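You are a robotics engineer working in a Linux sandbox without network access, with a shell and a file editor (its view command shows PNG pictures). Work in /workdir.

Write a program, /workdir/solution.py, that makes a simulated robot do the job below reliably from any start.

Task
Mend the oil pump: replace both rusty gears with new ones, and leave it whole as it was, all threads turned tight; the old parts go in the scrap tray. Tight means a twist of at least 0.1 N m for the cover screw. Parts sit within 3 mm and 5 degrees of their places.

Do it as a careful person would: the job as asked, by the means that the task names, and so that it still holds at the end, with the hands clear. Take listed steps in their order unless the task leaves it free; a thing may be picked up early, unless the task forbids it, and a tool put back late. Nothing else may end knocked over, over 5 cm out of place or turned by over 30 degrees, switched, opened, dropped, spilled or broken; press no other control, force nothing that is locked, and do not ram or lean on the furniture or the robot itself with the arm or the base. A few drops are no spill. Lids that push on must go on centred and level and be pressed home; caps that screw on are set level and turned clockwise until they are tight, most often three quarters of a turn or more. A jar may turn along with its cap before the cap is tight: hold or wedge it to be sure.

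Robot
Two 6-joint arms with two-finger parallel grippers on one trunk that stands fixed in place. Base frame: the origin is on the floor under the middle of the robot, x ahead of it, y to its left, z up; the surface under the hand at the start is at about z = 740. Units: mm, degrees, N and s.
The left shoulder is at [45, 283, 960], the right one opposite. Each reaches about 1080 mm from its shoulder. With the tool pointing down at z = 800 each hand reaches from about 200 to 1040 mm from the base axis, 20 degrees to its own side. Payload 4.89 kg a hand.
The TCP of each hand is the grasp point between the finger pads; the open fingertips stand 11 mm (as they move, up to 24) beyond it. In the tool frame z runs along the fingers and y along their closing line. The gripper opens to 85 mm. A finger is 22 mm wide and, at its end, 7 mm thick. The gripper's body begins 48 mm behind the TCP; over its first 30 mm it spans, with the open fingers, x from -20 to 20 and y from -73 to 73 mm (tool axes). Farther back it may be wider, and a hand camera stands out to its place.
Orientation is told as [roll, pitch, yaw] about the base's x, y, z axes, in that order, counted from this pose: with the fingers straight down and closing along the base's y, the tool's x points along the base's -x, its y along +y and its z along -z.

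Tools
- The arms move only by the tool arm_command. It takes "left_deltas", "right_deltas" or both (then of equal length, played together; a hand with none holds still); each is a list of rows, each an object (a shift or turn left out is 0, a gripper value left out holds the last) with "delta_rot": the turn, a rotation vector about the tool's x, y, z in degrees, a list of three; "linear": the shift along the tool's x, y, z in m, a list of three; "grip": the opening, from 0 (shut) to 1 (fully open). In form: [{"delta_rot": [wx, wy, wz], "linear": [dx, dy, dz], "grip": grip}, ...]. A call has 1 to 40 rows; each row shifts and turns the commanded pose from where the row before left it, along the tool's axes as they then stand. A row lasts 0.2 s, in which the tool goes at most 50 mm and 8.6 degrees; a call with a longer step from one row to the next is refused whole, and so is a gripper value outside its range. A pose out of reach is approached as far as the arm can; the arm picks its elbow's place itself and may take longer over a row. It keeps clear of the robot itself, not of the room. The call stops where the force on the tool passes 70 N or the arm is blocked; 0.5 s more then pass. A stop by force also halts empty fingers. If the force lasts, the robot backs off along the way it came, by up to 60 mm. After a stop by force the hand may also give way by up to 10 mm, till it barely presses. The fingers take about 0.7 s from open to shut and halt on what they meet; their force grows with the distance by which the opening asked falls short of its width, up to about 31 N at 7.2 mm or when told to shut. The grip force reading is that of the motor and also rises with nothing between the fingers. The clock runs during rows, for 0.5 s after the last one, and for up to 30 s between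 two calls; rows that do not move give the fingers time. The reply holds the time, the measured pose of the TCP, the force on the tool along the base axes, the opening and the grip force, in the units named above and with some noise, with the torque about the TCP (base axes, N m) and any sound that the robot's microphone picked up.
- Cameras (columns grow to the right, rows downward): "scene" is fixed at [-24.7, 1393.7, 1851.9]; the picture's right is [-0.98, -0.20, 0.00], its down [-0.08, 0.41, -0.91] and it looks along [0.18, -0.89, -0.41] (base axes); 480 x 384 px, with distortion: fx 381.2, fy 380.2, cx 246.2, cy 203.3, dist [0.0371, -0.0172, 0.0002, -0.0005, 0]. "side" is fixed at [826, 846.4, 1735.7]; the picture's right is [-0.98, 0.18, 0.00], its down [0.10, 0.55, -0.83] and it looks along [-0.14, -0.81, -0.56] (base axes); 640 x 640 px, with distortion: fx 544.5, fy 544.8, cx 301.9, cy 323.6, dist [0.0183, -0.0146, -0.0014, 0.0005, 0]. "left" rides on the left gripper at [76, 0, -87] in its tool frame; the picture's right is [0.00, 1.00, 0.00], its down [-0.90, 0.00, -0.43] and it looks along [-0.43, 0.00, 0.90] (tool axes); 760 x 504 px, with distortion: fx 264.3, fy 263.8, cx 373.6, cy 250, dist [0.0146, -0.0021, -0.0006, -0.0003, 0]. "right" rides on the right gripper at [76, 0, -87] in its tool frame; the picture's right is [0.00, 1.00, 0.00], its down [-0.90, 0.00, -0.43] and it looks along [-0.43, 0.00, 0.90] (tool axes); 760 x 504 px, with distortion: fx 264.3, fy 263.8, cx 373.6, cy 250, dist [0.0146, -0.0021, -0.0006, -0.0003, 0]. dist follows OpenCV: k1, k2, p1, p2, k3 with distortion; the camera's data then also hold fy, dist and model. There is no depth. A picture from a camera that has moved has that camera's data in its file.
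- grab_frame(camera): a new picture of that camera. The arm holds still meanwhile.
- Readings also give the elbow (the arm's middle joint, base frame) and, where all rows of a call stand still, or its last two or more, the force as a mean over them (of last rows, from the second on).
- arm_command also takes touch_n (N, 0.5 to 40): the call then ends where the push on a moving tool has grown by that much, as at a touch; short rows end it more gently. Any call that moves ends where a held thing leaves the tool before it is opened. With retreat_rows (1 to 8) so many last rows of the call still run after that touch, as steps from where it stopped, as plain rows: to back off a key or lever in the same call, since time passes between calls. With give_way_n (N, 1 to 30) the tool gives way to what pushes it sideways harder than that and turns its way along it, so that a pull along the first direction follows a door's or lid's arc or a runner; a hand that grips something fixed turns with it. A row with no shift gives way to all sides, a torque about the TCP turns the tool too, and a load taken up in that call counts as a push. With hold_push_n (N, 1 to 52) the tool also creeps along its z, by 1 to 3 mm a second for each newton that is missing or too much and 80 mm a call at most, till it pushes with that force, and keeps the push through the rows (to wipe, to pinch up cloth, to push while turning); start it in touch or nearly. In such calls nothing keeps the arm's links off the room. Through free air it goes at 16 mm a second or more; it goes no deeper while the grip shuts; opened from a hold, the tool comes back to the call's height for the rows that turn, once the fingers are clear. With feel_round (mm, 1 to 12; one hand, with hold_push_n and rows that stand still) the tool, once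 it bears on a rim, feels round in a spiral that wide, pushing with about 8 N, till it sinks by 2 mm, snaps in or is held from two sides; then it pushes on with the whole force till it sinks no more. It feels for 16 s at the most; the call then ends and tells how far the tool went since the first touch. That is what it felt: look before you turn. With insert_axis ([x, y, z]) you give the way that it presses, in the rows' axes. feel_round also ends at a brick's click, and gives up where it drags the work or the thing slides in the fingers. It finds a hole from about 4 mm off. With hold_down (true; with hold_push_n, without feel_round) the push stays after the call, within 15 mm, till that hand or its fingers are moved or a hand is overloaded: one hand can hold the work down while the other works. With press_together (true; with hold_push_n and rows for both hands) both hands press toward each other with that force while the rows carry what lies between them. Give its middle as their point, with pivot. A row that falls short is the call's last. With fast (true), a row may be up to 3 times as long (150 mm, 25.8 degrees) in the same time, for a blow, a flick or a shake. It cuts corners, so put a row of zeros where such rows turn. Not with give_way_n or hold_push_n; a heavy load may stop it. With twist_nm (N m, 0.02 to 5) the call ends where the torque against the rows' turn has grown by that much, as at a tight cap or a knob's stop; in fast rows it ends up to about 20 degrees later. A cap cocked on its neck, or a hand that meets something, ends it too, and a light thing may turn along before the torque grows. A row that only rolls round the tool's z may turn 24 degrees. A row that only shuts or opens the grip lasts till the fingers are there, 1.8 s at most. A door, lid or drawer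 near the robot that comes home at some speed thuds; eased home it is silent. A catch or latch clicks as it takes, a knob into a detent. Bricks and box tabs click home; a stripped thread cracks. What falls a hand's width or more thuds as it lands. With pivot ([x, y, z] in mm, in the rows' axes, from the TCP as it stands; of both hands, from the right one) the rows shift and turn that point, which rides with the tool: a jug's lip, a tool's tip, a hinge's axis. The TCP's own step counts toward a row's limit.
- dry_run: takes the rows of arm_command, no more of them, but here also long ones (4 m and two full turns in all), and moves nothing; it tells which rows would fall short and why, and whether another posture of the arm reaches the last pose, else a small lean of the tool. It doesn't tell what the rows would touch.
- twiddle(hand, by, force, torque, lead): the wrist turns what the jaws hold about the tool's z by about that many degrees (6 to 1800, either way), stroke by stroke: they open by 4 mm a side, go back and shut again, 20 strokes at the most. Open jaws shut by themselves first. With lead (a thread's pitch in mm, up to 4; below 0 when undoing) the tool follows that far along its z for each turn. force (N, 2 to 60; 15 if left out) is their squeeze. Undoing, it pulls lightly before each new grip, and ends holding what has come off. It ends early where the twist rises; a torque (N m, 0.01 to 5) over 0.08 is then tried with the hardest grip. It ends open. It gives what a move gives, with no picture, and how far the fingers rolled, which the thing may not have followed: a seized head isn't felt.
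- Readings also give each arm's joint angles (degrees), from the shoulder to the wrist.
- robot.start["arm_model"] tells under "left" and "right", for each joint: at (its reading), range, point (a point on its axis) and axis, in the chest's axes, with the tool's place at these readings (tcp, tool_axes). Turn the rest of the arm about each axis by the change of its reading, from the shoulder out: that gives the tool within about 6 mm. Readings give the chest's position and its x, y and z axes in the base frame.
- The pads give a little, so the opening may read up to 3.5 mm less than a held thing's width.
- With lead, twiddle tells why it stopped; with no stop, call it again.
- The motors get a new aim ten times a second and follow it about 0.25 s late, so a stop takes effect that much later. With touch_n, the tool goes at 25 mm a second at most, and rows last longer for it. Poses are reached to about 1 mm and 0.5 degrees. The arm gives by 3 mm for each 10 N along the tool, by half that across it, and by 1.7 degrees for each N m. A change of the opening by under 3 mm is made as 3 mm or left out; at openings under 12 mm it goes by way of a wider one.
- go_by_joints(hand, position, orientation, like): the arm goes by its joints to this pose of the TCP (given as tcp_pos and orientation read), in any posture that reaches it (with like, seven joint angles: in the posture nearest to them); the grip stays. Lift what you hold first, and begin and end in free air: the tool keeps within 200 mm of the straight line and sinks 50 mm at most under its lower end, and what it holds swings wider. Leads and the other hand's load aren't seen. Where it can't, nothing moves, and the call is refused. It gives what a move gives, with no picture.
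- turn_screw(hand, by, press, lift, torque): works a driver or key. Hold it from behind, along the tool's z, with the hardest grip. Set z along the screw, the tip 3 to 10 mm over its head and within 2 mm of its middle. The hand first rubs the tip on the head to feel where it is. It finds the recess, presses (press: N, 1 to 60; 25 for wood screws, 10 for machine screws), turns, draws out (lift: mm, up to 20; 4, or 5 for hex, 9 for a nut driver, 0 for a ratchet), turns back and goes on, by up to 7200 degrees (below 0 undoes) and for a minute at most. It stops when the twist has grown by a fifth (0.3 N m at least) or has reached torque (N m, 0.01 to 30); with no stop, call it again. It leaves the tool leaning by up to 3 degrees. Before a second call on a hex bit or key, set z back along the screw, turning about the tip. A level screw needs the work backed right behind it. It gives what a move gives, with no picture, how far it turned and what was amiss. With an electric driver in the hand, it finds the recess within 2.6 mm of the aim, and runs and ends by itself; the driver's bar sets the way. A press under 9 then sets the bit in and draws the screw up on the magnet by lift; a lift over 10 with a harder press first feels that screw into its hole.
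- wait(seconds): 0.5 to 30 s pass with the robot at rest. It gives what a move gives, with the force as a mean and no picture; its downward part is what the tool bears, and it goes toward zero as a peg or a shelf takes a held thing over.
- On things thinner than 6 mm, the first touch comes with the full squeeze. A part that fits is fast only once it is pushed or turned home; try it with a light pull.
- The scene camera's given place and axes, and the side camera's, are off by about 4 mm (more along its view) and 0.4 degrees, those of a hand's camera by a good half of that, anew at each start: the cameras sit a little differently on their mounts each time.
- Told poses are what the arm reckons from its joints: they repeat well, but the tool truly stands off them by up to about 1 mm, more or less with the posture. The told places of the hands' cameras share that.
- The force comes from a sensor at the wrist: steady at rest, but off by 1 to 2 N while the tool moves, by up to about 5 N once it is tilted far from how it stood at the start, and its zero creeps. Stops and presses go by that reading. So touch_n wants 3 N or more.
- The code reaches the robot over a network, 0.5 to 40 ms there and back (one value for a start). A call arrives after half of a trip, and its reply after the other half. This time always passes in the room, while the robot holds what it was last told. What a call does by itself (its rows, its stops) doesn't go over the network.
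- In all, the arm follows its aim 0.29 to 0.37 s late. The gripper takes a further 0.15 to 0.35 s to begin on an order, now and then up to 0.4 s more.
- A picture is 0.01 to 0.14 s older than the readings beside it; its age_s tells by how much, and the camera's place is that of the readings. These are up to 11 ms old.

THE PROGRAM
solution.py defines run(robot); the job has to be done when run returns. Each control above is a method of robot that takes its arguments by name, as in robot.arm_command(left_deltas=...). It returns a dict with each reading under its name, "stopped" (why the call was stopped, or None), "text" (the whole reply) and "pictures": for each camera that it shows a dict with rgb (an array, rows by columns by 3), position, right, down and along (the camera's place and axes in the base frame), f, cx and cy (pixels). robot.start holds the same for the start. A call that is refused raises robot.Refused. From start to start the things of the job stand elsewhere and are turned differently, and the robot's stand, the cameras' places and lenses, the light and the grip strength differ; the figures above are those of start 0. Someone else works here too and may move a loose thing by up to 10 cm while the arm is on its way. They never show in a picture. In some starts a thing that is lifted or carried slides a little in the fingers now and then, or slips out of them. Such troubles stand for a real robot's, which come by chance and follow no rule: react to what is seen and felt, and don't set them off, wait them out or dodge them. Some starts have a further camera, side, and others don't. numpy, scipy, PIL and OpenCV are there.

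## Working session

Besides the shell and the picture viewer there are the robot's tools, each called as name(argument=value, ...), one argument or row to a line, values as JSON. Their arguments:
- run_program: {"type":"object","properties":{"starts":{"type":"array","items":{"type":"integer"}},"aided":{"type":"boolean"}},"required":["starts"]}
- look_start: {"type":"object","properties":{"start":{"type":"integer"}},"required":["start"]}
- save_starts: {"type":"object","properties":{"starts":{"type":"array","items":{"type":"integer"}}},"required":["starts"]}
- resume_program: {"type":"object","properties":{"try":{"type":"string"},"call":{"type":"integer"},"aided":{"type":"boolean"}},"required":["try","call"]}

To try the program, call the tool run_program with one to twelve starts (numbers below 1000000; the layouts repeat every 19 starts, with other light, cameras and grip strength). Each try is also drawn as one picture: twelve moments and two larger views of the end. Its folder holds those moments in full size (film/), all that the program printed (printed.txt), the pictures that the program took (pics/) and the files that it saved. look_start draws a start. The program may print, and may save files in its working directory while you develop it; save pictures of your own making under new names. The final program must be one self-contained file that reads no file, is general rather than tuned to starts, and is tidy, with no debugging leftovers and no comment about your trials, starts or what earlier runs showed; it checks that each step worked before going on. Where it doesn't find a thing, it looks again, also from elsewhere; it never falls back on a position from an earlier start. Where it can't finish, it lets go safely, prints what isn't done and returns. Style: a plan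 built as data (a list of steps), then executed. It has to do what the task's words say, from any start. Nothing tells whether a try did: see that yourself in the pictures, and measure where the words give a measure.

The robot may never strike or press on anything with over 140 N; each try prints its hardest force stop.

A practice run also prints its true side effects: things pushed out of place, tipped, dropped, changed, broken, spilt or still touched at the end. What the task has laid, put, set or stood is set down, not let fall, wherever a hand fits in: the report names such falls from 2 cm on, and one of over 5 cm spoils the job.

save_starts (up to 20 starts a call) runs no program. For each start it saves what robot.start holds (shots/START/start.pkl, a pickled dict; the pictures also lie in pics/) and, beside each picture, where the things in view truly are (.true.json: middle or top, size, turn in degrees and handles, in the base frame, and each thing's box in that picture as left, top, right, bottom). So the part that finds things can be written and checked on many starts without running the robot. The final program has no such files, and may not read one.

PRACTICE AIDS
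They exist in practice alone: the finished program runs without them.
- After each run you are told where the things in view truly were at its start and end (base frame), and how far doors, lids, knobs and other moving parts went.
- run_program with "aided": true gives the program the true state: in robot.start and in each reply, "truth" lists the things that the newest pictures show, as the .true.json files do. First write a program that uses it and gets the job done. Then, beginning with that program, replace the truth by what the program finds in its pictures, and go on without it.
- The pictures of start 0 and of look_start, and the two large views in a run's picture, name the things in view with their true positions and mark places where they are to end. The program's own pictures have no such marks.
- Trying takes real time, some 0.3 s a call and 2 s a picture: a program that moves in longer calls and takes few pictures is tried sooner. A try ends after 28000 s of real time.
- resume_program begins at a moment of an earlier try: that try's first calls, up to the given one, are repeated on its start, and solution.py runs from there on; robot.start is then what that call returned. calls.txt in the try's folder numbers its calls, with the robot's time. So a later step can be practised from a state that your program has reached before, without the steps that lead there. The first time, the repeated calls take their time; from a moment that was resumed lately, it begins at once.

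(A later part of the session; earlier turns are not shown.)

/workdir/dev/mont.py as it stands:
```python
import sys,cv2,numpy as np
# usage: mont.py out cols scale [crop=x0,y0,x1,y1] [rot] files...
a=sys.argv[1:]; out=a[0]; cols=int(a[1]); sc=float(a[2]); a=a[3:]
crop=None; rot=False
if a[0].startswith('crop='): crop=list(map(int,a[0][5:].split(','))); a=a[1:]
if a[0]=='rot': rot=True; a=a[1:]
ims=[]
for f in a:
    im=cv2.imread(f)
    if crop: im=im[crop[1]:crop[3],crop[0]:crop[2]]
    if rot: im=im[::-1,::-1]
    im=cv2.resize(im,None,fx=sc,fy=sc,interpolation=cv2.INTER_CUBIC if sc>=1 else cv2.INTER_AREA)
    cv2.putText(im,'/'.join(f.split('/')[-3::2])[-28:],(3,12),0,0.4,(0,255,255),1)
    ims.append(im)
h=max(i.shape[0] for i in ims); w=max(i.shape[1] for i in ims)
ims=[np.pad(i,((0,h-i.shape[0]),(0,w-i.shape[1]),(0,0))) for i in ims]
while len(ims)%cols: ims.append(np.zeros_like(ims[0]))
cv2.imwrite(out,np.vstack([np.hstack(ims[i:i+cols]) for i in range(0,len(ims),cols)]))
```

View /workdir/runs/052_start708/film.png

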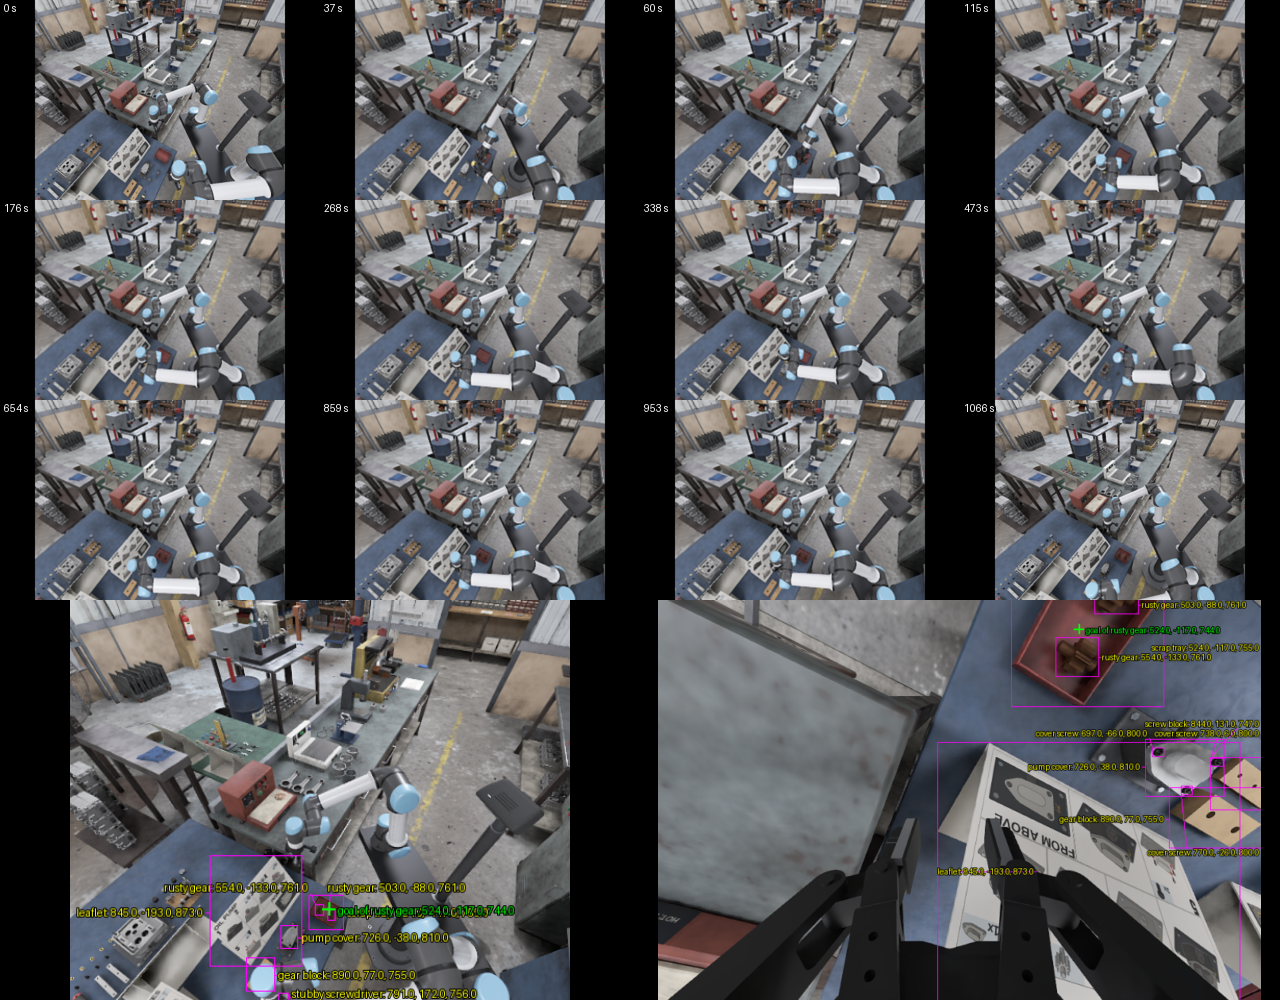

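run_program(
  starts=[712,713,714,715,716,717,718,719,720,721,722,723],
)

```text
start 712: the program ran to its end; ended at 1006 s after 381 calls; force stops 0; side effects: none; picture: runs/053_start712/film.png
truly, at the start (base frame, mm): new gear middle [736.0, 95.0, 768.0], turned 102.0 degrees; new gear middle [678.0, 27.0, 768.0], turned 3.0 degrees; pump cover middle [796.0, -38.0, 810.0], turned -135.0 degrees; cover screw middle [808.0, 7.0, 800.0], turned -135.0 degrees; cover screw middle [841.0, -26.0, 800.0], turned -135.0 degrees; cover screw middle [768.0, -66.0, 800.0], turned -135.0 degrees; scrap tray top [611.0, -133.0, 744.0], turned -124.0 degrees; scrap tray middle [611.0, -133.0, 755.0], turned -124.0 degrees; leaflet middle [906.0, -200.0, 873.0], turned -135.0 degrees
truly, at the end (base frame, mm): new gear middle [810.0, -24.0, 784.0], turned 117.0 degrees; new gear middle [788.0, -46.0, 784.0], turned 27.0 degrees; pump cover middle [797.0, -38.0, 810.0], turned -135.0 degrees; cover screw middle [808.0, 7.0, 800.0], turned 76.0 degrees; cover screw middle [841.0, -26.0, 800.0], turned 75.0 degrees; cover screw middle [768.0, -66.0, 800.0], turned 93.0 degrees; rusty gear middle [584.0, -106.0, 761.0], turned 150.0 degrees; rusty gear middle [645.0, -144.0, 761.0], turned -38.0 degrees; scrap tray top [611.0, -134.0, 744.0], turned -124.0 degrees; stubby screwdriver middle [893.0, 185.0, 756.0], turned -136.0 degrees; screw block middle [887.0, 101.0, 747.0], turned -139.0 degrees; gear block middle [965.0, 67.0, 755.0], turned -130.0 degrees; precombustion cup middle [1011.0, 333.0, 749.0], turned -75.0 degrees; leaflet middle [906.0, -200.0, 873.0], turned -135.0 degrees; precombustion cup middle [1065.0, 373.0, 749.0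], turned -155.0 degrees; scrap tray middle [611.0, -134.0, 755.0], turned -124.0 degrees
The pump is mended.

start 713: the program ran to its end; ended at 1687 s after 663 calls; force stops 0; side effects: none; picture: runs/053_start713/film.png
truly, at the start (base frame, mm): new gear middle [974.0, 139.0, 768.0], turned 20.0 degrees; new gear middle [699.0, 85.0, 768.0], turned 6.0 degrees; pump cover middle [725.0, -38.0, 810.0], turned -135.0 degrees; cover screw middle [738.0, 7.0, 800.0], turned -135.0 degrees; cover screw middle [770.0, -26.0, 800.0], turned -135.0 degrees; cover screw middle [697.0, -66.0, 800.0], turned -135.0 degrees; scrap tray top [548.0, -155.0, 744.0], turned -112.0 degrees; scrap tray middle [548.0, -155.0, 755.0], turned -112.0 degrees; leaflet middle [860.0, -192.0, 873.0], turned -132.0 degrees; stubby screwdriver middle [791.0, 211.0, 756.0], turned -121.0 degrees; screw block middle [823.0, 107.0, 747.0], turned -131.0 degrees
truly, at the end (base frame, mm): new gear middle [717.0, -46.0, 784.0], turned 35.0 degrees; new gear middle [739.0, -24.0, 784.0], turned 41.0 degrees; pump cover middle [725.0, -38.0, 810.0], turned -135.0 degrees; cover screw middle [738.0, 7.0, 800.0], turned -119.0 degrees; cover screw middle [770.0, -26.0, 800.0], turned 62.0 degrees; cover screw middle [697.0, -66.0, 800.0], turned 30.0 degrees; rusty gear middle [523.0, -137.0, 762.0], turned -116.0 degrees; rusty gear middle [578.0, -161.0, 761.0], turned -27.0 degrees; scrap tray top [548.0, -155.0, 744.0], turned -112.0 degrees; stubby screwdriver middle [788.0, 213.0, 754.0], turned -127.0 degrees; screw block middle [823.0, 107.0, 747.0], turned -131.0 degrees; precombustion cup middle [940.0, 333.0, 749.0], turned -75.0 degrees; gear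 block middle [891.0, 64.0, 755.0], turned -135.0 degrees; scrap tray middle [548.0, -155.0, 755.0], turned -112.0 degrees; leaflet middle [860.0, -192.0, 873.0], turned -132.0 degrees; precombustion cup middle [995.0, 373.0, 749.0], turned -155.0 degrees
take the cover off: the cover is stuck
undo screw 3: the screw does not come out
take the cover off: the cover slipped out of the left hand
take the cover off: the cover is stuck
undo screw 3: the screwdriver has shifted in the hand
The pump is mended.

start 714: the program ran to its end; ended at 1079 s after 411 calls; force stops 0; side effects: none; picture: runs/053_start714/film.png
truly, at the start (base frame, mm): new gear middle [719.0, 67.0, 768.0], turned -166.0 degrees; new gear middle [1043.0, 87.0, 768.0], turned -140.0 degrees; pump cover middle [761.0, -73.0, 810.0], turned -135.0 degrees; cover screw middle [773.0, -29.0, 800.0], turned -135.0 degrees; cover screw middle [805.0, -61.0, 800.0], turned -135.0 degrees; cover screw middle [733.0, -102.0, 800.0], turned -135.0 degrees; scrap tray top [574.0, -191.0, 744.0], turned -161.0 degrees; scrap tray middle [574.0, -191.0, 755.0], turned -161.0 degrees; stubby screwdriver middle [863.0, 177.0, 756.0], turned -115.0 degrees; screw block middle [864.0, 69.0, 747.0], turned -139.0 degrees; leaflet middle [911.0, -205.0, 873.0], turned -132.0 degrees; gear block middle [911.0, 20.0, 755.0], turned -135.0 degrees
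truly, at the end (base frame, mm): new gear middle [775.0, -60.0, 784.0], turned -138.0 degrees; new gear middle [753.0, -81.0, 784.0], turned -113.0 degrees; pump cover middle [761.0, -73.0, 810.0], turned -135.0 degrees; cover screw middle [773.0, -29.0, 800.0], turned -4.0 degrees; cover screw middle [805.0, -61.0, 800.0], turned 89.0 degrees; cover screw middle [733.0, -102.0, 800.0], turned 84.0 degrees; rusty gear middle [568.0, -151.0, 761.0], turned 119.0 degrees; rusty gear middle [595.0, -219.0, 761.0], turned -74.0 degrees; scrap tray top [574.0, -191.0, 744.0], turned -161.0 degrees; stubby screwdriver middle [866.0, 176.0, 756.0], turned -116.0 degrees; screw block middle [864.0, 69.0, 747.0], turned -139.0 degrees; precombustion cup middle [975.0, 298.0, 749.0], turned -75.0 degrees; gear block middle [911.0, 20.0, 755.0], turned -135.0 degrees; scrap tray middle [574.0, -191.0, 755.0], turned -161.0 degrees; precombustion cup middle [1030.0, 337.0, 749.0], turned -155.0 degrees; leaflet middle [911.0, -205.0, 873.0], turned -132.0 degrees
tighten screw 2: the screwdriver has shifted in the hand
The pump is mended.

start 715: the program ran to its end; ended at 994 s after 375 calls; force stops 0; side effects: none; picture: runs/053_start715/film.png
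truly, at the start (base frame, mm): new gear middle [729.0, 101.0, 768.0], turned 25.0 degrees; new gear middle [623.0, 17.0, 768.0], turned 117.0 degrees; pump cover middle [725.0, -38.0, 810.0], turned -135.0 degrees; cover screw middle [738.0, 6.0, 800.0], turned -135.0 degrees; cover screw middle [770.0, -26.0, 800.0], turned -135.0 degrees; cover screw middle [697.0, -66.0, 800.0], turned -135.0 degrees; scrap tray top [561.0, -93.0, 744.0], turned -164.0 degrees; stubby screwdriver middle [792.0, 208.0, 756.0], turned -96.0 degrees; screw block middle [821.0, 104.0, 747.0], turned -140.0 degrees; scrap tray middle [561.0, -93.0, 755.0], turned -164.0 degrees; leaflet middle [826.0, -224.0, 873.0], turned -133.0 degrees; gear block middle [920.0, 91.0, 755.0], turned -139.0 degrees; precombustion cup middle [940.0, 333.0, 749.0], turned -75.0 degrees
truly, at the end (base frame, mm): new gear middle [718.0, -46.0, 784.0], turned 177.0 degrees; pump cover middle [726.0, -38.0, 810.0], turned -135.0 degrees; cover screw middle [738.0, 6.0, 800.0], turned 88.0 degrees; cover screw middle [770.0, -26.0, 800.0], turned 96.0 degrees; cover screw middle [697.0, -66.0, 800.0], turned 68.0 degrees; rusty gear middle [557.0, -57.0, 761.0], turned 103.0 degrees; rusty gear middle [580.0, -123.0, 761.0], turned -76.0 degrees; scrap tray top [561.0, -93.0, 744.0], turned -164.0 degrees; stubby screwdriver middle [796.0, 207.0, 756.0], turned -98.0 degrees; screw block middle [821.0, 104.0, 747.0], turned -140.0 degrees; leaflet middle [826.0, -224.0, 873.0], turned -133.0 degrees; precombustion cup middle [940.0, 333.0, 749.0], turned -75.0 degrees; gear block middle [920.0, 91.0, 755.0], turned -139.0 degrees; precombustion cup middle [995.0, 372.0, 749.0], turned -155.0 degrees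; scrap tray middle [561.0, -93.0, 755.0], turned -164.0 degrees; precombustion cup middle [1030.0, 425.0, 749.0], turned -100.0 degrees
The pump is mended.

start 716: the program ran to its end; ended at 1015 s after 378 calls; force stops 0; side effects: none; picture: runs/053_start716/film.png
truly, at the start (base frame, mm): new gear middle [1012.0, 200.0, 768.0], turned 13.0 degrees; new gear middle [741.0, 24.0, 768.0], turned 135.0 degrees; pump cover middle [796.0, -38.0, 810.0], turned -135.0 degrees; cover screw middle [808.0, 6.0, 800.0], turned -135.0 degrees; cover screw middle [841.0, -26.0, 800.0], turned -135.0 degrees; cover screw middle [768.0, -66.0, 800.0], turned -135.0 degrees; scrap tray top [642.0, -77.0, 744.0], turned -150.0 degrees; scrap tray middle [642.0, -77.0, 755.0], turned -150.0 degrees; leaflet middle [880.0, -254.0, 873.0], turned -137.0 degrees; stubby screwdriver middle [843.0, 197.0, 756.0], turned -106.0 degrees; screw block middle [903.0, 96.0, 747.0], turned -138.0 degrees
truly, at the end (base frame, mm): new gear middle [788.0, -46.0, 784.0], turned 27.0 degrees; new gear middle [810.0, -25.0, 784.0], turned 153.0 degrees; pump cover middle [796.0, -39.0, 810.0], turned -135.0 degrees; cover screw middle [808.0, 6.0, 800.0], turned 4.0 degrees; cover screw middle [841.0, -26.0, 800.0], turned 2.0 degrees; cover screw middle [768.0, -66.0, 800.0], turned 96.0 degrees; rusty gear middle [629.0, -39.0, 761.0], turned 126.0 degrees; rusty gear middle [669.0, -99.0, 761.0], turned -70.0 degrees; scrap tray top [642.0, -77.0, 744.0], turned -150.0 degrees; stubby screwdriver middle [846.0, 201.0, 756.0], turned -108.0 degrees; leaflet middle [880.0, -254.0, 873.0], turned -137.0 degrees; screw block middle [903.0, 96.0, 747.0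], turned -138.0 degrees; precombustion cup middle [1011.0, 333.0, 749.0], turned -75.0 degrees; gear block middle [1024.0, 30.0, 755.0], turned -122.0 degrees; scrap tray middle [642.0, -77.0, 755.0], turned -150.0 degrees; precombustion cup middle [1065.0, 372.0, 749.0], turned -155.0 degrees
The pump is mended.

start 717: the program ran to its end; ended at 1014 s after 380 calls; force stops 0; side effects: none; picture: runs/053_start717/film.png
truly, at the start (base frame, mm): new gear middle [886.0, 16.0, 768.0], turned 109.0 degrees; new gear middle [1024.0, 296.0, 768.0], turned 132.0 degrees; pump cover middle [796.0, 33.0, 810.0], turned -135.0 degrees; scrap tray top [651.0, -36.0, 744.0], turned -148.0 degrees; scrap tray middle [651.0, -36.0, 755.0], turned -148.0 degrees; stubby screwdriver middle [753.0, 152.0, 756.0], turned -162.0 degrees
truly, at the end (base frame, mm): new gear middle [810.0, 46.0, 784.0], turned 153.0 degrees; new gear middle [788.0, 25.0, 784.0], turned 131.0 degrees; pump cover middle [796.0, 33.0, 810.0], turned -135.0 degrees; cover screw middle [808.0, 77.0, 800.0], turned 81.0 degrees; cover screw middle [841.0, 45.0, 800.0], turned 79.0 degrees; cover screw middle [768.0, 4.0, 800.0], turned 97.0 degrees; rusty gear middle [635.0, -4.0, 761.0], turned 124.0 degrees; rusty gear middle [674.0, -59.0, 761.0], turned -58.0 degrees; scrap tray top [651.0, -36.0, 744.0], turned -148.0 degrees; stubby screwdriver middle [754.0, 150.0, 756.0], turned -164.0 degrees; screw block middle [899.0, 215.0, 747.0], turned -146.0 degrees; gear block middle [961.0, 111.0, 755.0], turned -146.0 degrees; scrap tray middle [651.0, -36.0, 755.0], turned -148.0 degrees; leaflet middle [948.0, -123.0, 873.0], turned -136.0 degrees; precombustion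 cup middle [1011.0, 404.0, 749.0], turned -75.0 degrees
The pump is mended.

start 718: the program ran to its end; ended at 1005 s after 370 calls; force stops 0; side effects: none; picture: runs/053_start718/film.png
truly, at the start (base frame, mm): new gear middle [789.0, 145.0, 768.0], turned -141.0 degrees; new gear middle [743.0, 78.0, 768.0], turned 14.0 degrees; pump cover middle [796.0, 33.0, 810.0], turned -135.0 degrees; cover screw middle [808.0, 77.0, 800.0], turned -135.0 degrees; cover screw middle [768.0, 4.0, 800.0], turned -135.0 degrees; scrap tray top [640.0, -98.0, 744.0], turned -128.0 degrees; scrap tray middle [640.0, -98.0, 755.0], turned -128.0 degrees; stubby screwdriver middle [840.0, 277.0, 756.0], turned -118.0 degrees
truly, at the end (base frame, mm): new gear middle [810.0, 46.0, 784.0], turned -134.0 degrees; new gear middle [788.0, 24.0, 784.0], turned 27.0 degrees; pump cover middle [796.0, 32.0, 810.0], turned -135.0 degrees; cover screw middle [808.0, 77.0, 800.0], turned 92.0 degrees; cover screw middle [841.0, 45.0, 800.0], turned 79.0 degrees; cover screw middle [768.0, 4.0, 800.0], turned -105.0 degrees; rusty gear middle [620.0, -73.0, 762.0], turned -125.0 degrees; rusty gear middle [672.0, -109.0, 761.0], turned -39.0 degrees; scrap tray top [640.0, -98.0, 744.0], turned -128.0 degrees; stubby screwdriver middle [843.0, 274.0, 756.0], turned -118.0 degrees; screw block middle [912.0, 205.0, 747.0], turned -131.0 degrees; scrap tray middle [640.0, -98.0, 755.0], turned -128.0 degrees; precombustion cup middle [1011.0, 404.0, 749.0], turned -75.0 degrees; gear block middle [954.0, 124.0, 755.0], turned -135.0 degrees; leaflet middle [940.0, -96.0, 873.0], turned -133.0 degrees; precombustion cup middle [1065.0, 443.0, 749.0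], turned -155.0 degrees
The pump is mended.

start 719: the program ran to its end; ended at 1170 s after 448 calls; force stops 0; side effects: none; picture: runs/053_start719/film.png
truly, at the start (base frame, mm): new gear middle [912.0, 52.0, 768.0], turned 24.0 degrees; new gear middle [772.0, 151.0, 768.0], turned -136.0 degrees; pump cover middle [796.0, 33.0, 810.0], turned -135.0 degrees; cover screw middle [808.0, 77.0, 800.0], turned -135.0 degrees; cover screw middle [841.0, 45.0, 800.0], turned -135.0 degrees; cover screw middle [768.0, 4.0, 800.0], turned -135.0 degrees; scrap tray top [695.0, -86.0, 744.0], turned -133.0 degrees; scrap tray middle [695.0, -86.0, 755.0], turned -133.0 degrees; stubby screwdriver middle [873.0, 276.0, 756.0], turned -153.0 degrees; screw block middle [933.0, 222.0, 747.0], turned -131.0 degrees; leaflet middle [939.0, -128.0, 873.0], turned -136.0 degrees; precombustion cup middle [1011.0, 404.0, 749.0], turned -75.0 degrees
truly, at the end (base frame, mm): new gear middle [788.0, 24.0, 784.0], turned 62.0 degrees; new gear middle [810.0, 46.0, 784.0], turned -99.0 degrees; pump cover middle [796.0, 32.0, 810.0], turned -135.0 degrees; cover screw middle [808.0, 77.0, 800.0], turned 81.0 degrees; cover screw middle [841.0, 45.0, 800.0], turned -100.0 degrees; cover screw middle [768.0, 4.0, 800.0], turned 75.0 degrees; rusty gear middle [679.0, -63.0, 761.0], turned -47.0 degrees; rusty gear middle [722.0, -103.0, 761.0], turned -40.0 degrees; scrap tray top [695.0, -86.0, 744.0], turned -133.0 degrees; stubby screwdriver middle [879.0, 276.0, 756.0], turned -154.0 degrees; screw block middle [933.0, 222.0, 747.0], turned -131.0 degrees; precombustion cup middle [1011.0, 404.0, 749.0], turned -75.0 degrees; gear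 block middle [985.0, 133.0, 755.0], turned -129.0 degrees; scrap tray middle [695.0, -86.0, 755.0], turned -133.0 degrees; precombustion cup middle [1065.0, 443.0, 749.0], turned -155.0 degrees; leaflet middle [939.0, -128.0, 873.0], turned -136.0 degrees
undo screw 2: the screw does not come out
undo screw 2: the screw does not come out
The pump is mended.

start 720: the program ran to its end; ended at 1027 s after 384 calls; force stops 0; side effects: none; picture: runs/053_start720/film.png
truly, at the start (base frame, mm): new gear middle [756.0, 63.0, 768.0], turned 125.0 degrees; new gear middle [829.0, 136.0, 768.0], turned -124.0 degrees; pump cover middle [867.0, 33.0, 810.0], turned -135.0 degrees; cover screw middle [879.0, 77.0, 800.0], turned -135.0 degrees; cover screw middle [911.0, 45.0, 800.0], turned -135.0 degrees; cover screw middle [839.0, 4.0, 800.0], turned -135.0 degrees; scrap tray top [684.0, -20.0, 744.0], turned -142.0 degrees; scrap tray middle [684.0, -20.0, 755.0], turned -142.0 degrees; stubby screwdriver middle [915.0, 278.0, 756.0], turned -130.0 degrees
truly, at the end (base frame, mm): new gear middle [859.0, 24.0, 784.0], turned 171.0 degrees; new gear middle [880.0, 46.0, 784.0], turned -99.0 degrees; pump cover middle [866.0, 32.0, 810.0], turned -135.0 degrees; cover screw middle [879.0, 77.0, 800.0], turned 82.0 degrees; cover screw middle [911.0, 45.0, 800.0], turned 99.0 degrees; cover screw middle [839.0, 4.0, 800.0], turned 90.0 degrees; rusty gear middle [668.0, 12.0, 761.0], turned 128.0 degrees; rusty gear middle [708.0, -42.0, 761.0], turned -52.0 degrees; scrap tray top [684.0, -20.0, 744.0], turned -142.0 degrees; stubby screwdriver middle [917.0, 276.0, 756.0], turned -132.0 degrees; screw block middle [945.0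, 196.0, 747.0], turned -133.0 degrees; precombustion cup middle [1081.0, 404.0, 749.0], turned -75.0 degrees; gear block middle [1041.0, 136.0, 755.0], turned -141.0 degrees; precombustion cup middle [1136.0, 443.0, 749.0], turned -155.0 degrees; scrap tray middle [684.0, -20.0, 755.0], turned -142.0 degrees; leaflet middle [1055.0, -76.0, 873.0], turned -133.0 degrees
The pump is mended.

start 721: the program ran to its end; ended at 988 s after 373 calls; force stops 0; side effects: none; picture: runs/053_start721/film.png
truly, at the start (base frame, mm): new gear middle [811.0, 87.0, 768.0], turned -47.0 degrees; new gear middle [737.0, 61.0, 768.0], turned 136.0 degrees; pump cover middle [796.0, -38.0, 810.0], turned -135.0 degrees; cover screw middle [808.0, 6.0, 800.0], turned -135.0 degrees; cover screw middle [841.0, -26.0, 800.0], turned -135.0 degrees; cover screw middle [768.0, -66.0, 800.0], turned -135.0 degrees; scrap tray top [628.0, -64.0, 744.0], turned -143.0 degrees; scrap tray middle [628.0, -64.0, 755.0], turned -143.0 degrees; leaflet middle [894.0, -248.0, 873.0], turned -134.0 degrees; stubby screwdriver middle [878.0, 210.0, 756.0], turned -158.0 degrees
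truly, at the end (base frame, mm): new gear middle [810.0, -25.0, 784.0], turned -27.0 degrees; new gear middle [788.0, -46.0, 784.0], turned 170.0 degrees; pump cover middle [797.0, -38.0, 810.0], turned -135.0 degrees; cover screw middle [808.0, 6.0, 800.0], turned 76.0 degrees; cover screw middle [841.0, -26.0, 800.0], turned 88.0 degrees; cover screw middle [768.0, -66.0, 800.0], turned 85.0 degrees; rusty gear middle [611.0, -34.0, 761.0], turned 127.0 degrees; rusty gear middle [652.0, -83.0, 761.0], turned -56.0 degrees; scrap tray top [628.0, -64.0, 744.0], turned -143.0 degrees; stubby screwdriver middle [879.0, 207.0, 756.0], turned -160.0 degrees; screw block middle [905.0, 129.0, 747.0], turned -138.0 degrees; leaflet middle [894.0, -248.0, 873.0], turned -134.0 degrees; precombustion cup middle [1011.0, 333.0, 749.0], turned -75.0 degrees; gear block middle [961.0, 61.0, 755.0], turned -125.0 degrees; precombustion cup middle [1065.0, 372.0, 749.0], turned -155.0 degrees; scrap tray middle [628.0, -64.0, 755.0], turned -143.0 degrees
The pump is mended.

start 722: the program ran to its end; ended at 1054 s after 394 calls; force stops 0; side effects: none; picture: runs/053_start722/film.png
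truly, at the start (base frame, mm): new gear middle [673.0, 69.0, 768.0], turned 162.0 degrees; new gear middle [1073.0, 182.0, 768.0], turned 25.0 degrees; pump cover middle [796.0, 33.0, 810.0], turned -135.0 degrees; cover screw middle [808.0, 77.0, 800.0], turned -135.0 degrees; scrap tray top [618.0, -89.0, 744.0], turned -163.0 degrees; scrap tray middle [618.0, -89.0, 755.0], turned -163.0 degrees; screw block middle [739.0, 163.0, 747.0], turned -142.0 degrees
truly, at the end (base frame, mm): new gear middle [810.0, 46.0, 784.0], turned -173.0 degrees; new gear middle [788.0, 25.0, 784.0], turned 31.0 degrees; pump cover middle [796.0, 33.0, 810.0], turned -135.0 degrees; cover screw middle [808.0, 77.0, 800.0], turned 81.0 degrees; cover screw middle [841.0, 45.0, 800.0], turned 92.0 degrees; cover screw middle [768.0, 4.0, 800.0], turned 90.0 degrees; rusty gear middle [608.0, -52.0, 761.0], turned 119.0 degrees; rusty gear middle [634.0, -119.0, 761.0], turned -77.0 degrees; scrap tray top [618.0, -89.0, 744.0], turned -163.0 degrees; stubby screwdriver middle [872.0, 263.0, 756.0], turned -143.0 degrees; gear block middle [950.0, 130.0, 755.0], turned -144.0 degrees; precombustion cup middle [1011.0, 404.0, 749.0], turned -75.0 degrees; scrap tray middle [618.0, -89.0, 755.0], turned -163.0 degrees; screw block middle [739.0, 163.0, 747.0], turned -142.0 degrees; precombustion cup middle [1065.0, 443.0, 749.0], turned -155.0 degrees; leaflet middle [943.0, -101.0, 873.0], turned -137.0 degrees
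The pump is mended.

start 723: the program ran to its end; ended at 128 s after 70 calls; force stops 0; side effects: none; picture: runs/053_start723/film.png
truly, at the start (base frame, mm): new gear middle [708.0, 43.0, 768.0], turned -159.0 degrees; new gear middle [978.0, 203.0, 768.0], turned 134.0 degrees; pump cover middle [761.0, -3.0, 810.0], turned -135.0 degrees; cover screw middle [773.0, 42.0, 800.0], turned -135.0 degrees; cover screw middle [805.0, 9.0, 800.0], turned -135.0 degrees; cover screw middle [733.0, -31.0, 800.0], turned -135.0 degrees; scrap tray top [631.0, -123.0, 744.0], turned -139.0 degrees; scrap tray middle [631.0, -123.0, 755.0], turned -139.0 degrees; stubby screwdriver middle [837.0, 207.0, 756.0], turned -137.0 degrees; screw block middle [870.0, 156.0, 747.0], turned -135.0 degrees; leaflet middle [868.0, -171.0, 873.0], turned -136.0 degrees
truly, at the end (base frame, mm): new gear middle [708.0, 43.0, 768.0], turned -159.0 degrees; new gear middle [978.0, 203.0, 768.0], turned 134.0 degrees; pump cover middle [761.0, -3.0, 810.0], turned -135.0 degrees; cover screw middle [805.0, 9.0, 800.0], turned -135.0 degrees; cover screw middle [733.0, -31.0, 800.0], turned -135.0 degrees; scrap tray top [631.0, -123.0, 744.0], turned -139.0 degrees; stubby screwdriver middle [877.0, 46.0, 756.0], turned -41.0 degrees; gear block middle [927.0, 108.0, 755.0], turned -139.0 degrees; screw block middle [870.0, 156.0, 747.0], turned -135.0 degrees; leaflet middle [868.0, -171.0, 873.0], turned -136.0 degrees; scrap tray middle [631.0, -123.0, 755.0], turned -139.0 degrees; precombustion cup middle [975.0, 369.0, 749.0], turned -75.0 degrees; precombustion cup middle [1030.0, 408.0, 749.0], turned -155.0 degrees
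take up the screwdriver: the screwdriver slipped out of the left hand
take up the screwdriver: the screwdriver slipped out of the left hand
take up the screwdriver: the screwdriver slipped out of the left hand
take up the screwdriver: something is in the hand's way
take up the screwdriver: something is in the hand's way
take up the screwdriver: something is in the hand's way
Not done: take up the screwdriver, undo screw 1, undo screw 2, undo screw 3, take the cover off, find the scrap tray, scrap rusty gear 1, scrap rusty gear 2, fit new gear 1, fit new gear 2, put the cover on, start screw 1, start screw 2, start screw 3, tighten screw 1, tighten screw 2, tighten screw 3, put the screwdriver back, draw the hands back
```

```bash
cd /workdir; ls runs/053_start723/pics | grep png; cat runs/053_start723/calls.txt | awk '{printf "%s:%s:%s ", $1,$2,substr($4,1,1)}'; python3 dev/mont.py /tmp/m.png 3 0.66 $(ls runs/053_start723/pics/*_left.png | tail -15)
```

```text
000_left.png
000_right.png
000_scene.png
000_side.png
002_left.png
005_left.png
007_left.png
009_left.png
012_left.png
014_left.png
017_left.png
027_left.png
029_left.png
040_left.png
042_left.png
045_left.png
055_left.png
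058_left.png
060_left.png
067_left.png
070_left.png
072_left.png
079_left.png
081_left.png
084_left.png
1:2.7:a 2:2.7:g 3:9.5:a 4:9.5:g 5:11.4:a 6:11.5:g 7:13.4:a 8:13.4:g 9:15.3:a 10:15.4:g 11:18.1:a 12:18.1:g 13:21.9:a 14:21.9:g 15:23.4:a 16:26.5:a 17:28.3:a 18:30.0:a 19:31.6:a 20:32.6:a 21:35.1:a 22:35.1:g 23:40.0:a 24:40.0:g 25:41.5:a 26:44.6:a 27:46.5:a 28:48.1:a 29:49.6:a 30:50.6:a 31:54.3:a 32:54.3:g 33:57.8:a 34:57.8:g 35:61.4:a 36:61.4:g 37:62.9:a 38:65.9:a 39:68.0:a 40:69.6:a 41:72.3:a 42:73.3:a 43:76.4:a 44:76.4:g 45:80.0:a 46:80.0:g 47:84.1:a 48:84.1:g 49:85.7:a 50:87.9:a 51:91.0:a 52:94.2:a 53:94.2:g 54:97.7:a 55:97.7:g 56:101.9:a 57:101.9:g 58:103.4:a 59:105.7:a 60:108.7:a 61:112.0:a 62:112.0:g 63:115.5:a 64:115.5:g 65:119.6:a 66:119.7:g 67:121.2:a 68:123.4:a 69:126.5:a 70:127.5:a 
```

View /tmp/m.png

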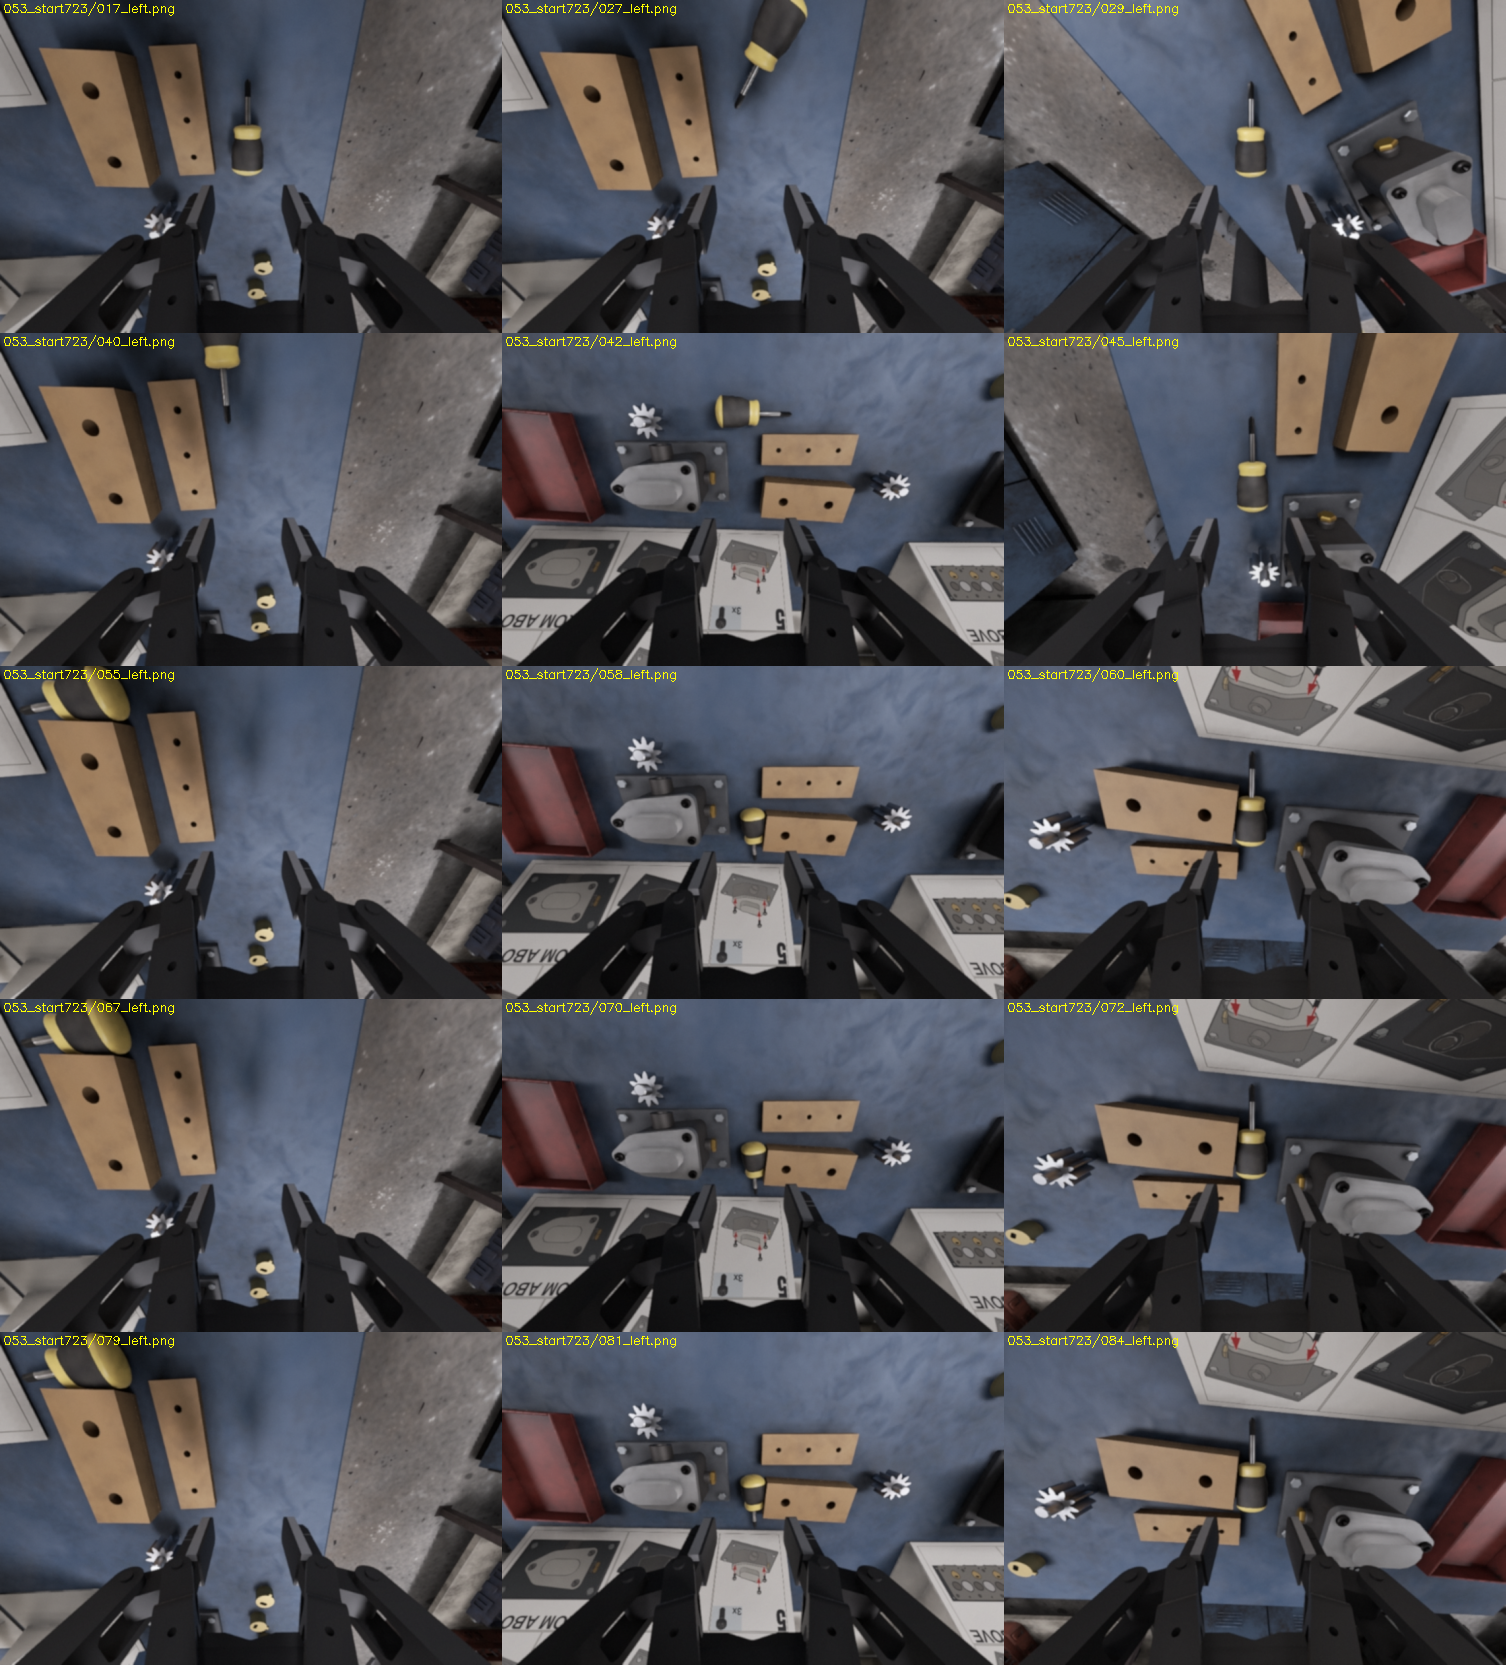

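```bash
cd /workdir; python3 dev/build.py
```

```text
UNDEFINED x in top
UNDEFINED i in top
unused reach in calibrate
unused heads in misses
```

run_program(
  starts=[723,713,719,708],
  aided=true,
)

```text
start 723: the program ran to its end; ended at 1036 s after 394 calls; force stops 0; side effects: none; picture: runs/054_start723/film.png
truly, at the start (base frame, mm): new gear middle [708.0, 43.0, 768.0], turned -159.0 degrees; new gear middle [978.0, 203.0, 768.0], turned 134.0 degrees; pump cover middle [761.0, -3.0, 810.0], turned -135.0 degrees; cover screw middle [773.0, 42.0, 800.0], turned -135.0 degrees; cover screw middle [805.0, 9.0, 800.0], turned -135.0 degrees; cover screw middle [733.0, -31.0, 800.0], turned -135.0 degrees; scrap tray top [631.0, -123.0, 744.0], turned -139.0 degrees; scrap tray middle [631.0, -123.0, 755.0], turned -139.0 degrees; stubby screwdriver middle [837.0, 207.0, 756.0], turned -137.0 degrees; screw block middle [870.0, 156.0, 747.0], turned -135.0 degrees; leaflet middle [868.0, -171.0, 873.0], turned -136.0 degrees
truly, at the end (base frame, mm): new gear middle [774.0, 11.0, 784.0], turned -135.0 degrees; new gear middle [753.0, -11.0, 784.0], turned 136.0 degrees; pump cover middle [761.0, -3.0, 810.0], turned -135.0 degrees; cover screw middle [773.0, 42.0, 800.0], turned 78.0 degrees; cover screw middle [805.0, 9.0, 800.0], turned 76.0 degrees; cover screw middle [733.0, -31.0, 800.0], turned 72.0 degrees; rusty gear middle [613.0, -97.0, 762.0], turned -134.0 degrees; rusty gear middle [660.0, -142.0, 761.0], turned -46.0 degrees; scrap tray top [631.0, -123.0, 744.0], turned -139.0 degrees; stubby screwdriver middle [839.0, 205.0, 756.0], turned -138.0 degrees; screw block middle [870.0, 156.0, 747.0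], turned -135.0 degrees; gear block middle [923.0, 106.0, 755.0], turned -139.0 degrees; scrap tray middle [631.0, -123.0, 755.0], turned -139.0 degrees; leaflet middle [868.0, -171.0, 873.0], turned -136.0 degrees; precombustion cup middle [975.0, 369.0, 749.0], turned -75.0 degrees; precombustion cup middle [1030.0, 408.0, 749.0], turned -155.0 degrees
tighten screw 3: the screwdriver does not sit straight in the hand
   at call 347 t 913
The pump is mended.
calls 394 real 1728 s

start 713: the program ran to its end; ended at 1019 s after 382 calls; force stops 0; side effects: none; picture: runs/054_start713/film.png
truly, at the start (base frame, mm): new gear middle [974.0, 139.0, 768.0], turned 20.0 degrees; new gear middle [699.0, 85.0, 768.0], turned 6.0 degrees; pump cover middle [725.0, -38.0, 810.0], turned -135.0 degrees; cover screw middle [738.0, 7.0, 800.0], turned -135.0 degrees; cover screw middle [770.0, -26.0, 800.0], turned -135.0 degrees; cover screw middle [697.0, -66.0, 800.0], turned -135.0 degrees; scrap tray top [548.0, -155.0, 744.0], turned -112.0 degrees; scrap tray middle [548.0, -155.0, 755.0], turned -112.0 degrees; leaflet middle [860.0, -192.0, 873.0], turned -132.0 degrees; stubby screwdriver middle [791.0, 211.0, 756.0], turned -121.0 degrees; screw block middle [823.0, 107.0, 747.0], turned -131.0 degrees
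truly, at the end (base frame, mm): new gear middle [718.0, -46.0, 784.0], turned 32.0 degrees; new gear middle [739.0, -25.0, 784.0], turned 45.0 degrees; pump cover middle [726.0, -38.0, 810.0], turned -135.0 degrees; cover screw middle [738.0, 7.0, 800.0], turned -85.0 degrees; cover screw middle [770.0, -26.0, 800.0], turned 73.0 degrees; cover screw middle [697.0, -66.0, 800.0], turned 68.0 degrees; rusty gear middle [515.0, -137.0, 761.0], turned 162.0 degrees; rusty gear middle [581.0, -164.0, 761.0], turned -23.0 degrees; scrap tray top [548.0, -155.0, 744.0], turned -112.0 degrees; stubby screwdriver middle [795.0, 210.0, 756.0], turned -122.0 degrees; screw block middle [823.0, 107.0, 747.0], turned -131.0 degrees; precombustion cup middle [940.0, 333.0, 749.0], turned -75.0 degrees; gear block middle [891.0, 64.0, 755.0], turned -135.0 degrees; scrap tray middle [548.0, -155.0, 755.0], turned -112.0 degrees; leaflet middle [860.0, -192.0, 873.0], turned -132.0 degrees; precombustion cup middle [995.0, 373.0, 749.0], turned -155.0 degrees
The pump is mended.
calls 382 real 1697 s

start 719: the program ran to its end; ended at 975 s after 379 calls; force stops 0; side effects: none; picture: runs/054_start719/film.png
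truly, at the start (base frame, mm): new gear middle [912.0, 52.0, 768.0], turned 24.0 degrees; new gear middle [772.0, 151.0, 768.0], turned -136.0 degrees; pump cover middle [796.0, 33.0, 810.0], turned -135.0 degrees; cover screw middle [808.0, 77.0, 800.0], turned -135.0 degrees; cover screw middle [841.0, 45.0, 800.0], turned -135.0 degrees; cover screw middle [768.0, 4.0, 800.0], turned -135.0 degrees; scrap tray top [695.0, -86.0, 744.0], turned -133.0 degrees; scrap tray middle [695.0, -86.0, 755.0], turned -133.0 degrees; stubby screwdriver middle [873.0, 276.0, 756.0], turned -153.0 degrees; screw block middle [933.0, 222.0, 747.0], turned -131.0 degrees; leaflet middle [939.0, -128.0, 873.0], turned -136.0 degrees; precombustion cup middle [1011.0, 404.0, 749.0], turned -75.0 degrees
truly, at the end (base frame, mm): new gear middle [788.0, 24.0, 784.0], turned 63.0 degrees; new gear middle [810.0, 46.0, 784.0], turned -99.0 degrees; pump cover middle [797.0, 32.0, 810.0], turned -135.0 degrees; cover screw middle [808.0, 77.0, 800.0], turned 91.0 degrees; cover screw middle [841.0, 45.0, 800.0], turned 80.0 degrees; cover screw middle [768.0, 4.0, 800.0], turned 86.0 degrees; rusty gear middle [680.0, -66.0, 761.0], turned -45.0 degrees; rusty gear middle [720.0, -107.0, 761.0], turned -42.0 degrees; scrap tray top [695.0, -86.0, 744.0], turned -133.0 degrees; stubby screwdriver middle [876.0, 275.0, 756.0], turned -155.0 degrees; screw block middle [933.0, 222.0, 747.0], turned -131.0 degrees; precombustion cup middle [1011.0, 404.0, 749.0], turned -75.0 degrees; gear block middle [985.0, 133.0, 755.0], turned -129.0 degrees; scrap tray middle [695.0, -86.0, 755.0], turned -133.0 degrees; precombustion cup middle [1065.0, 443.0, 749.0], turned -155.0 degrees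; leaflet middle [939.0, -128.0, 873.0], turned -136.0 degrees
The pump is mended.
calls 379 real 1640 s

start 708: the program ran to its end; ended at 1106 s after 441 calls; force stops 0; side effects: none; picture: runs/054_start708/film.png
truly, at the start (base frame, mm): new gear middle [619.0, 39.0, 768.0], turned 138.0 degrees; new gear middle [710.0, 71.0, 768.0], turned 21.0 degrees; pump cover middle [725.0, -38.0, 810.0], turned -135.0 degrees; cover screw middle [738.0, 6.0, 800.0], turned -135.0 degrees; cover screw middle [770.0, -26.0, 800.0], turned -135.0 degrees; cover screw middle [697.0, -66.0, 800.0], turned -135.0 degrees; scrap tray top [524.0, -117.0, 744.0], turned -136.0 degrees; scrap tray middle [524.0, -117.0, 755.0], turned -136.0 degrees; leaflet middle [845.0, -193.0, 873.0], turned -137.0 degrees; stubby screwdriver middle [790.0, 175.0, 756.0], turned -129.0 degrees
truly, at the end (base frame, mm): new gear middle [739.0, -24.0, 784.0], turned -169.0 degrees; new gear middle [718.0, -46.0, 784.0], turned -83.0 degrees; pump cover middle [726.0, -38.0, 810.0], turned -135.0 degrees; cover screw middle [738.0, 6.0, 800.0], turned 74.0 degrees; cover screw middle [770.0, -26.0, 800.0], turned 6.0 degrees; cover screw middle [697.0, -66.0, 800.0], turned 78.0 degrees; rusty gear middle [503.0, -86.0, 761.0], turned 142.0 degrees; rusty gear middle [555.0, -133.0, 761.0], turned -62.0 degrees; scrap tray top [524.0, -117.0, 744.0], turned -136.0 degrees; stubby screwdriver middle [793.0, 173.0, 756.0], turned -130.0 degrees; screw block middle [877.0, 154.0, 747.0], turned -141.0 degrees; gear block middle [890.0, 77.0, 755.0], turned -137.0 degrees; precombustion cup middle [940.0, 333.0, 749.0], turned -75.0 degrees; leaflet middle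 [845.0, -193.0, 873.0], turned -137.0 degrees; scrap tray middle [524.0, -117.0, 755.0], turned -136.0 degrees; precombustion cup middle [995.0, 372.0, 749.0], turned -155.0 degrees
fit new gear 1: a new gear slipped out of the left hand
   at call 193 t 535
The pump is mended.
calls 441 real 1847 s
```

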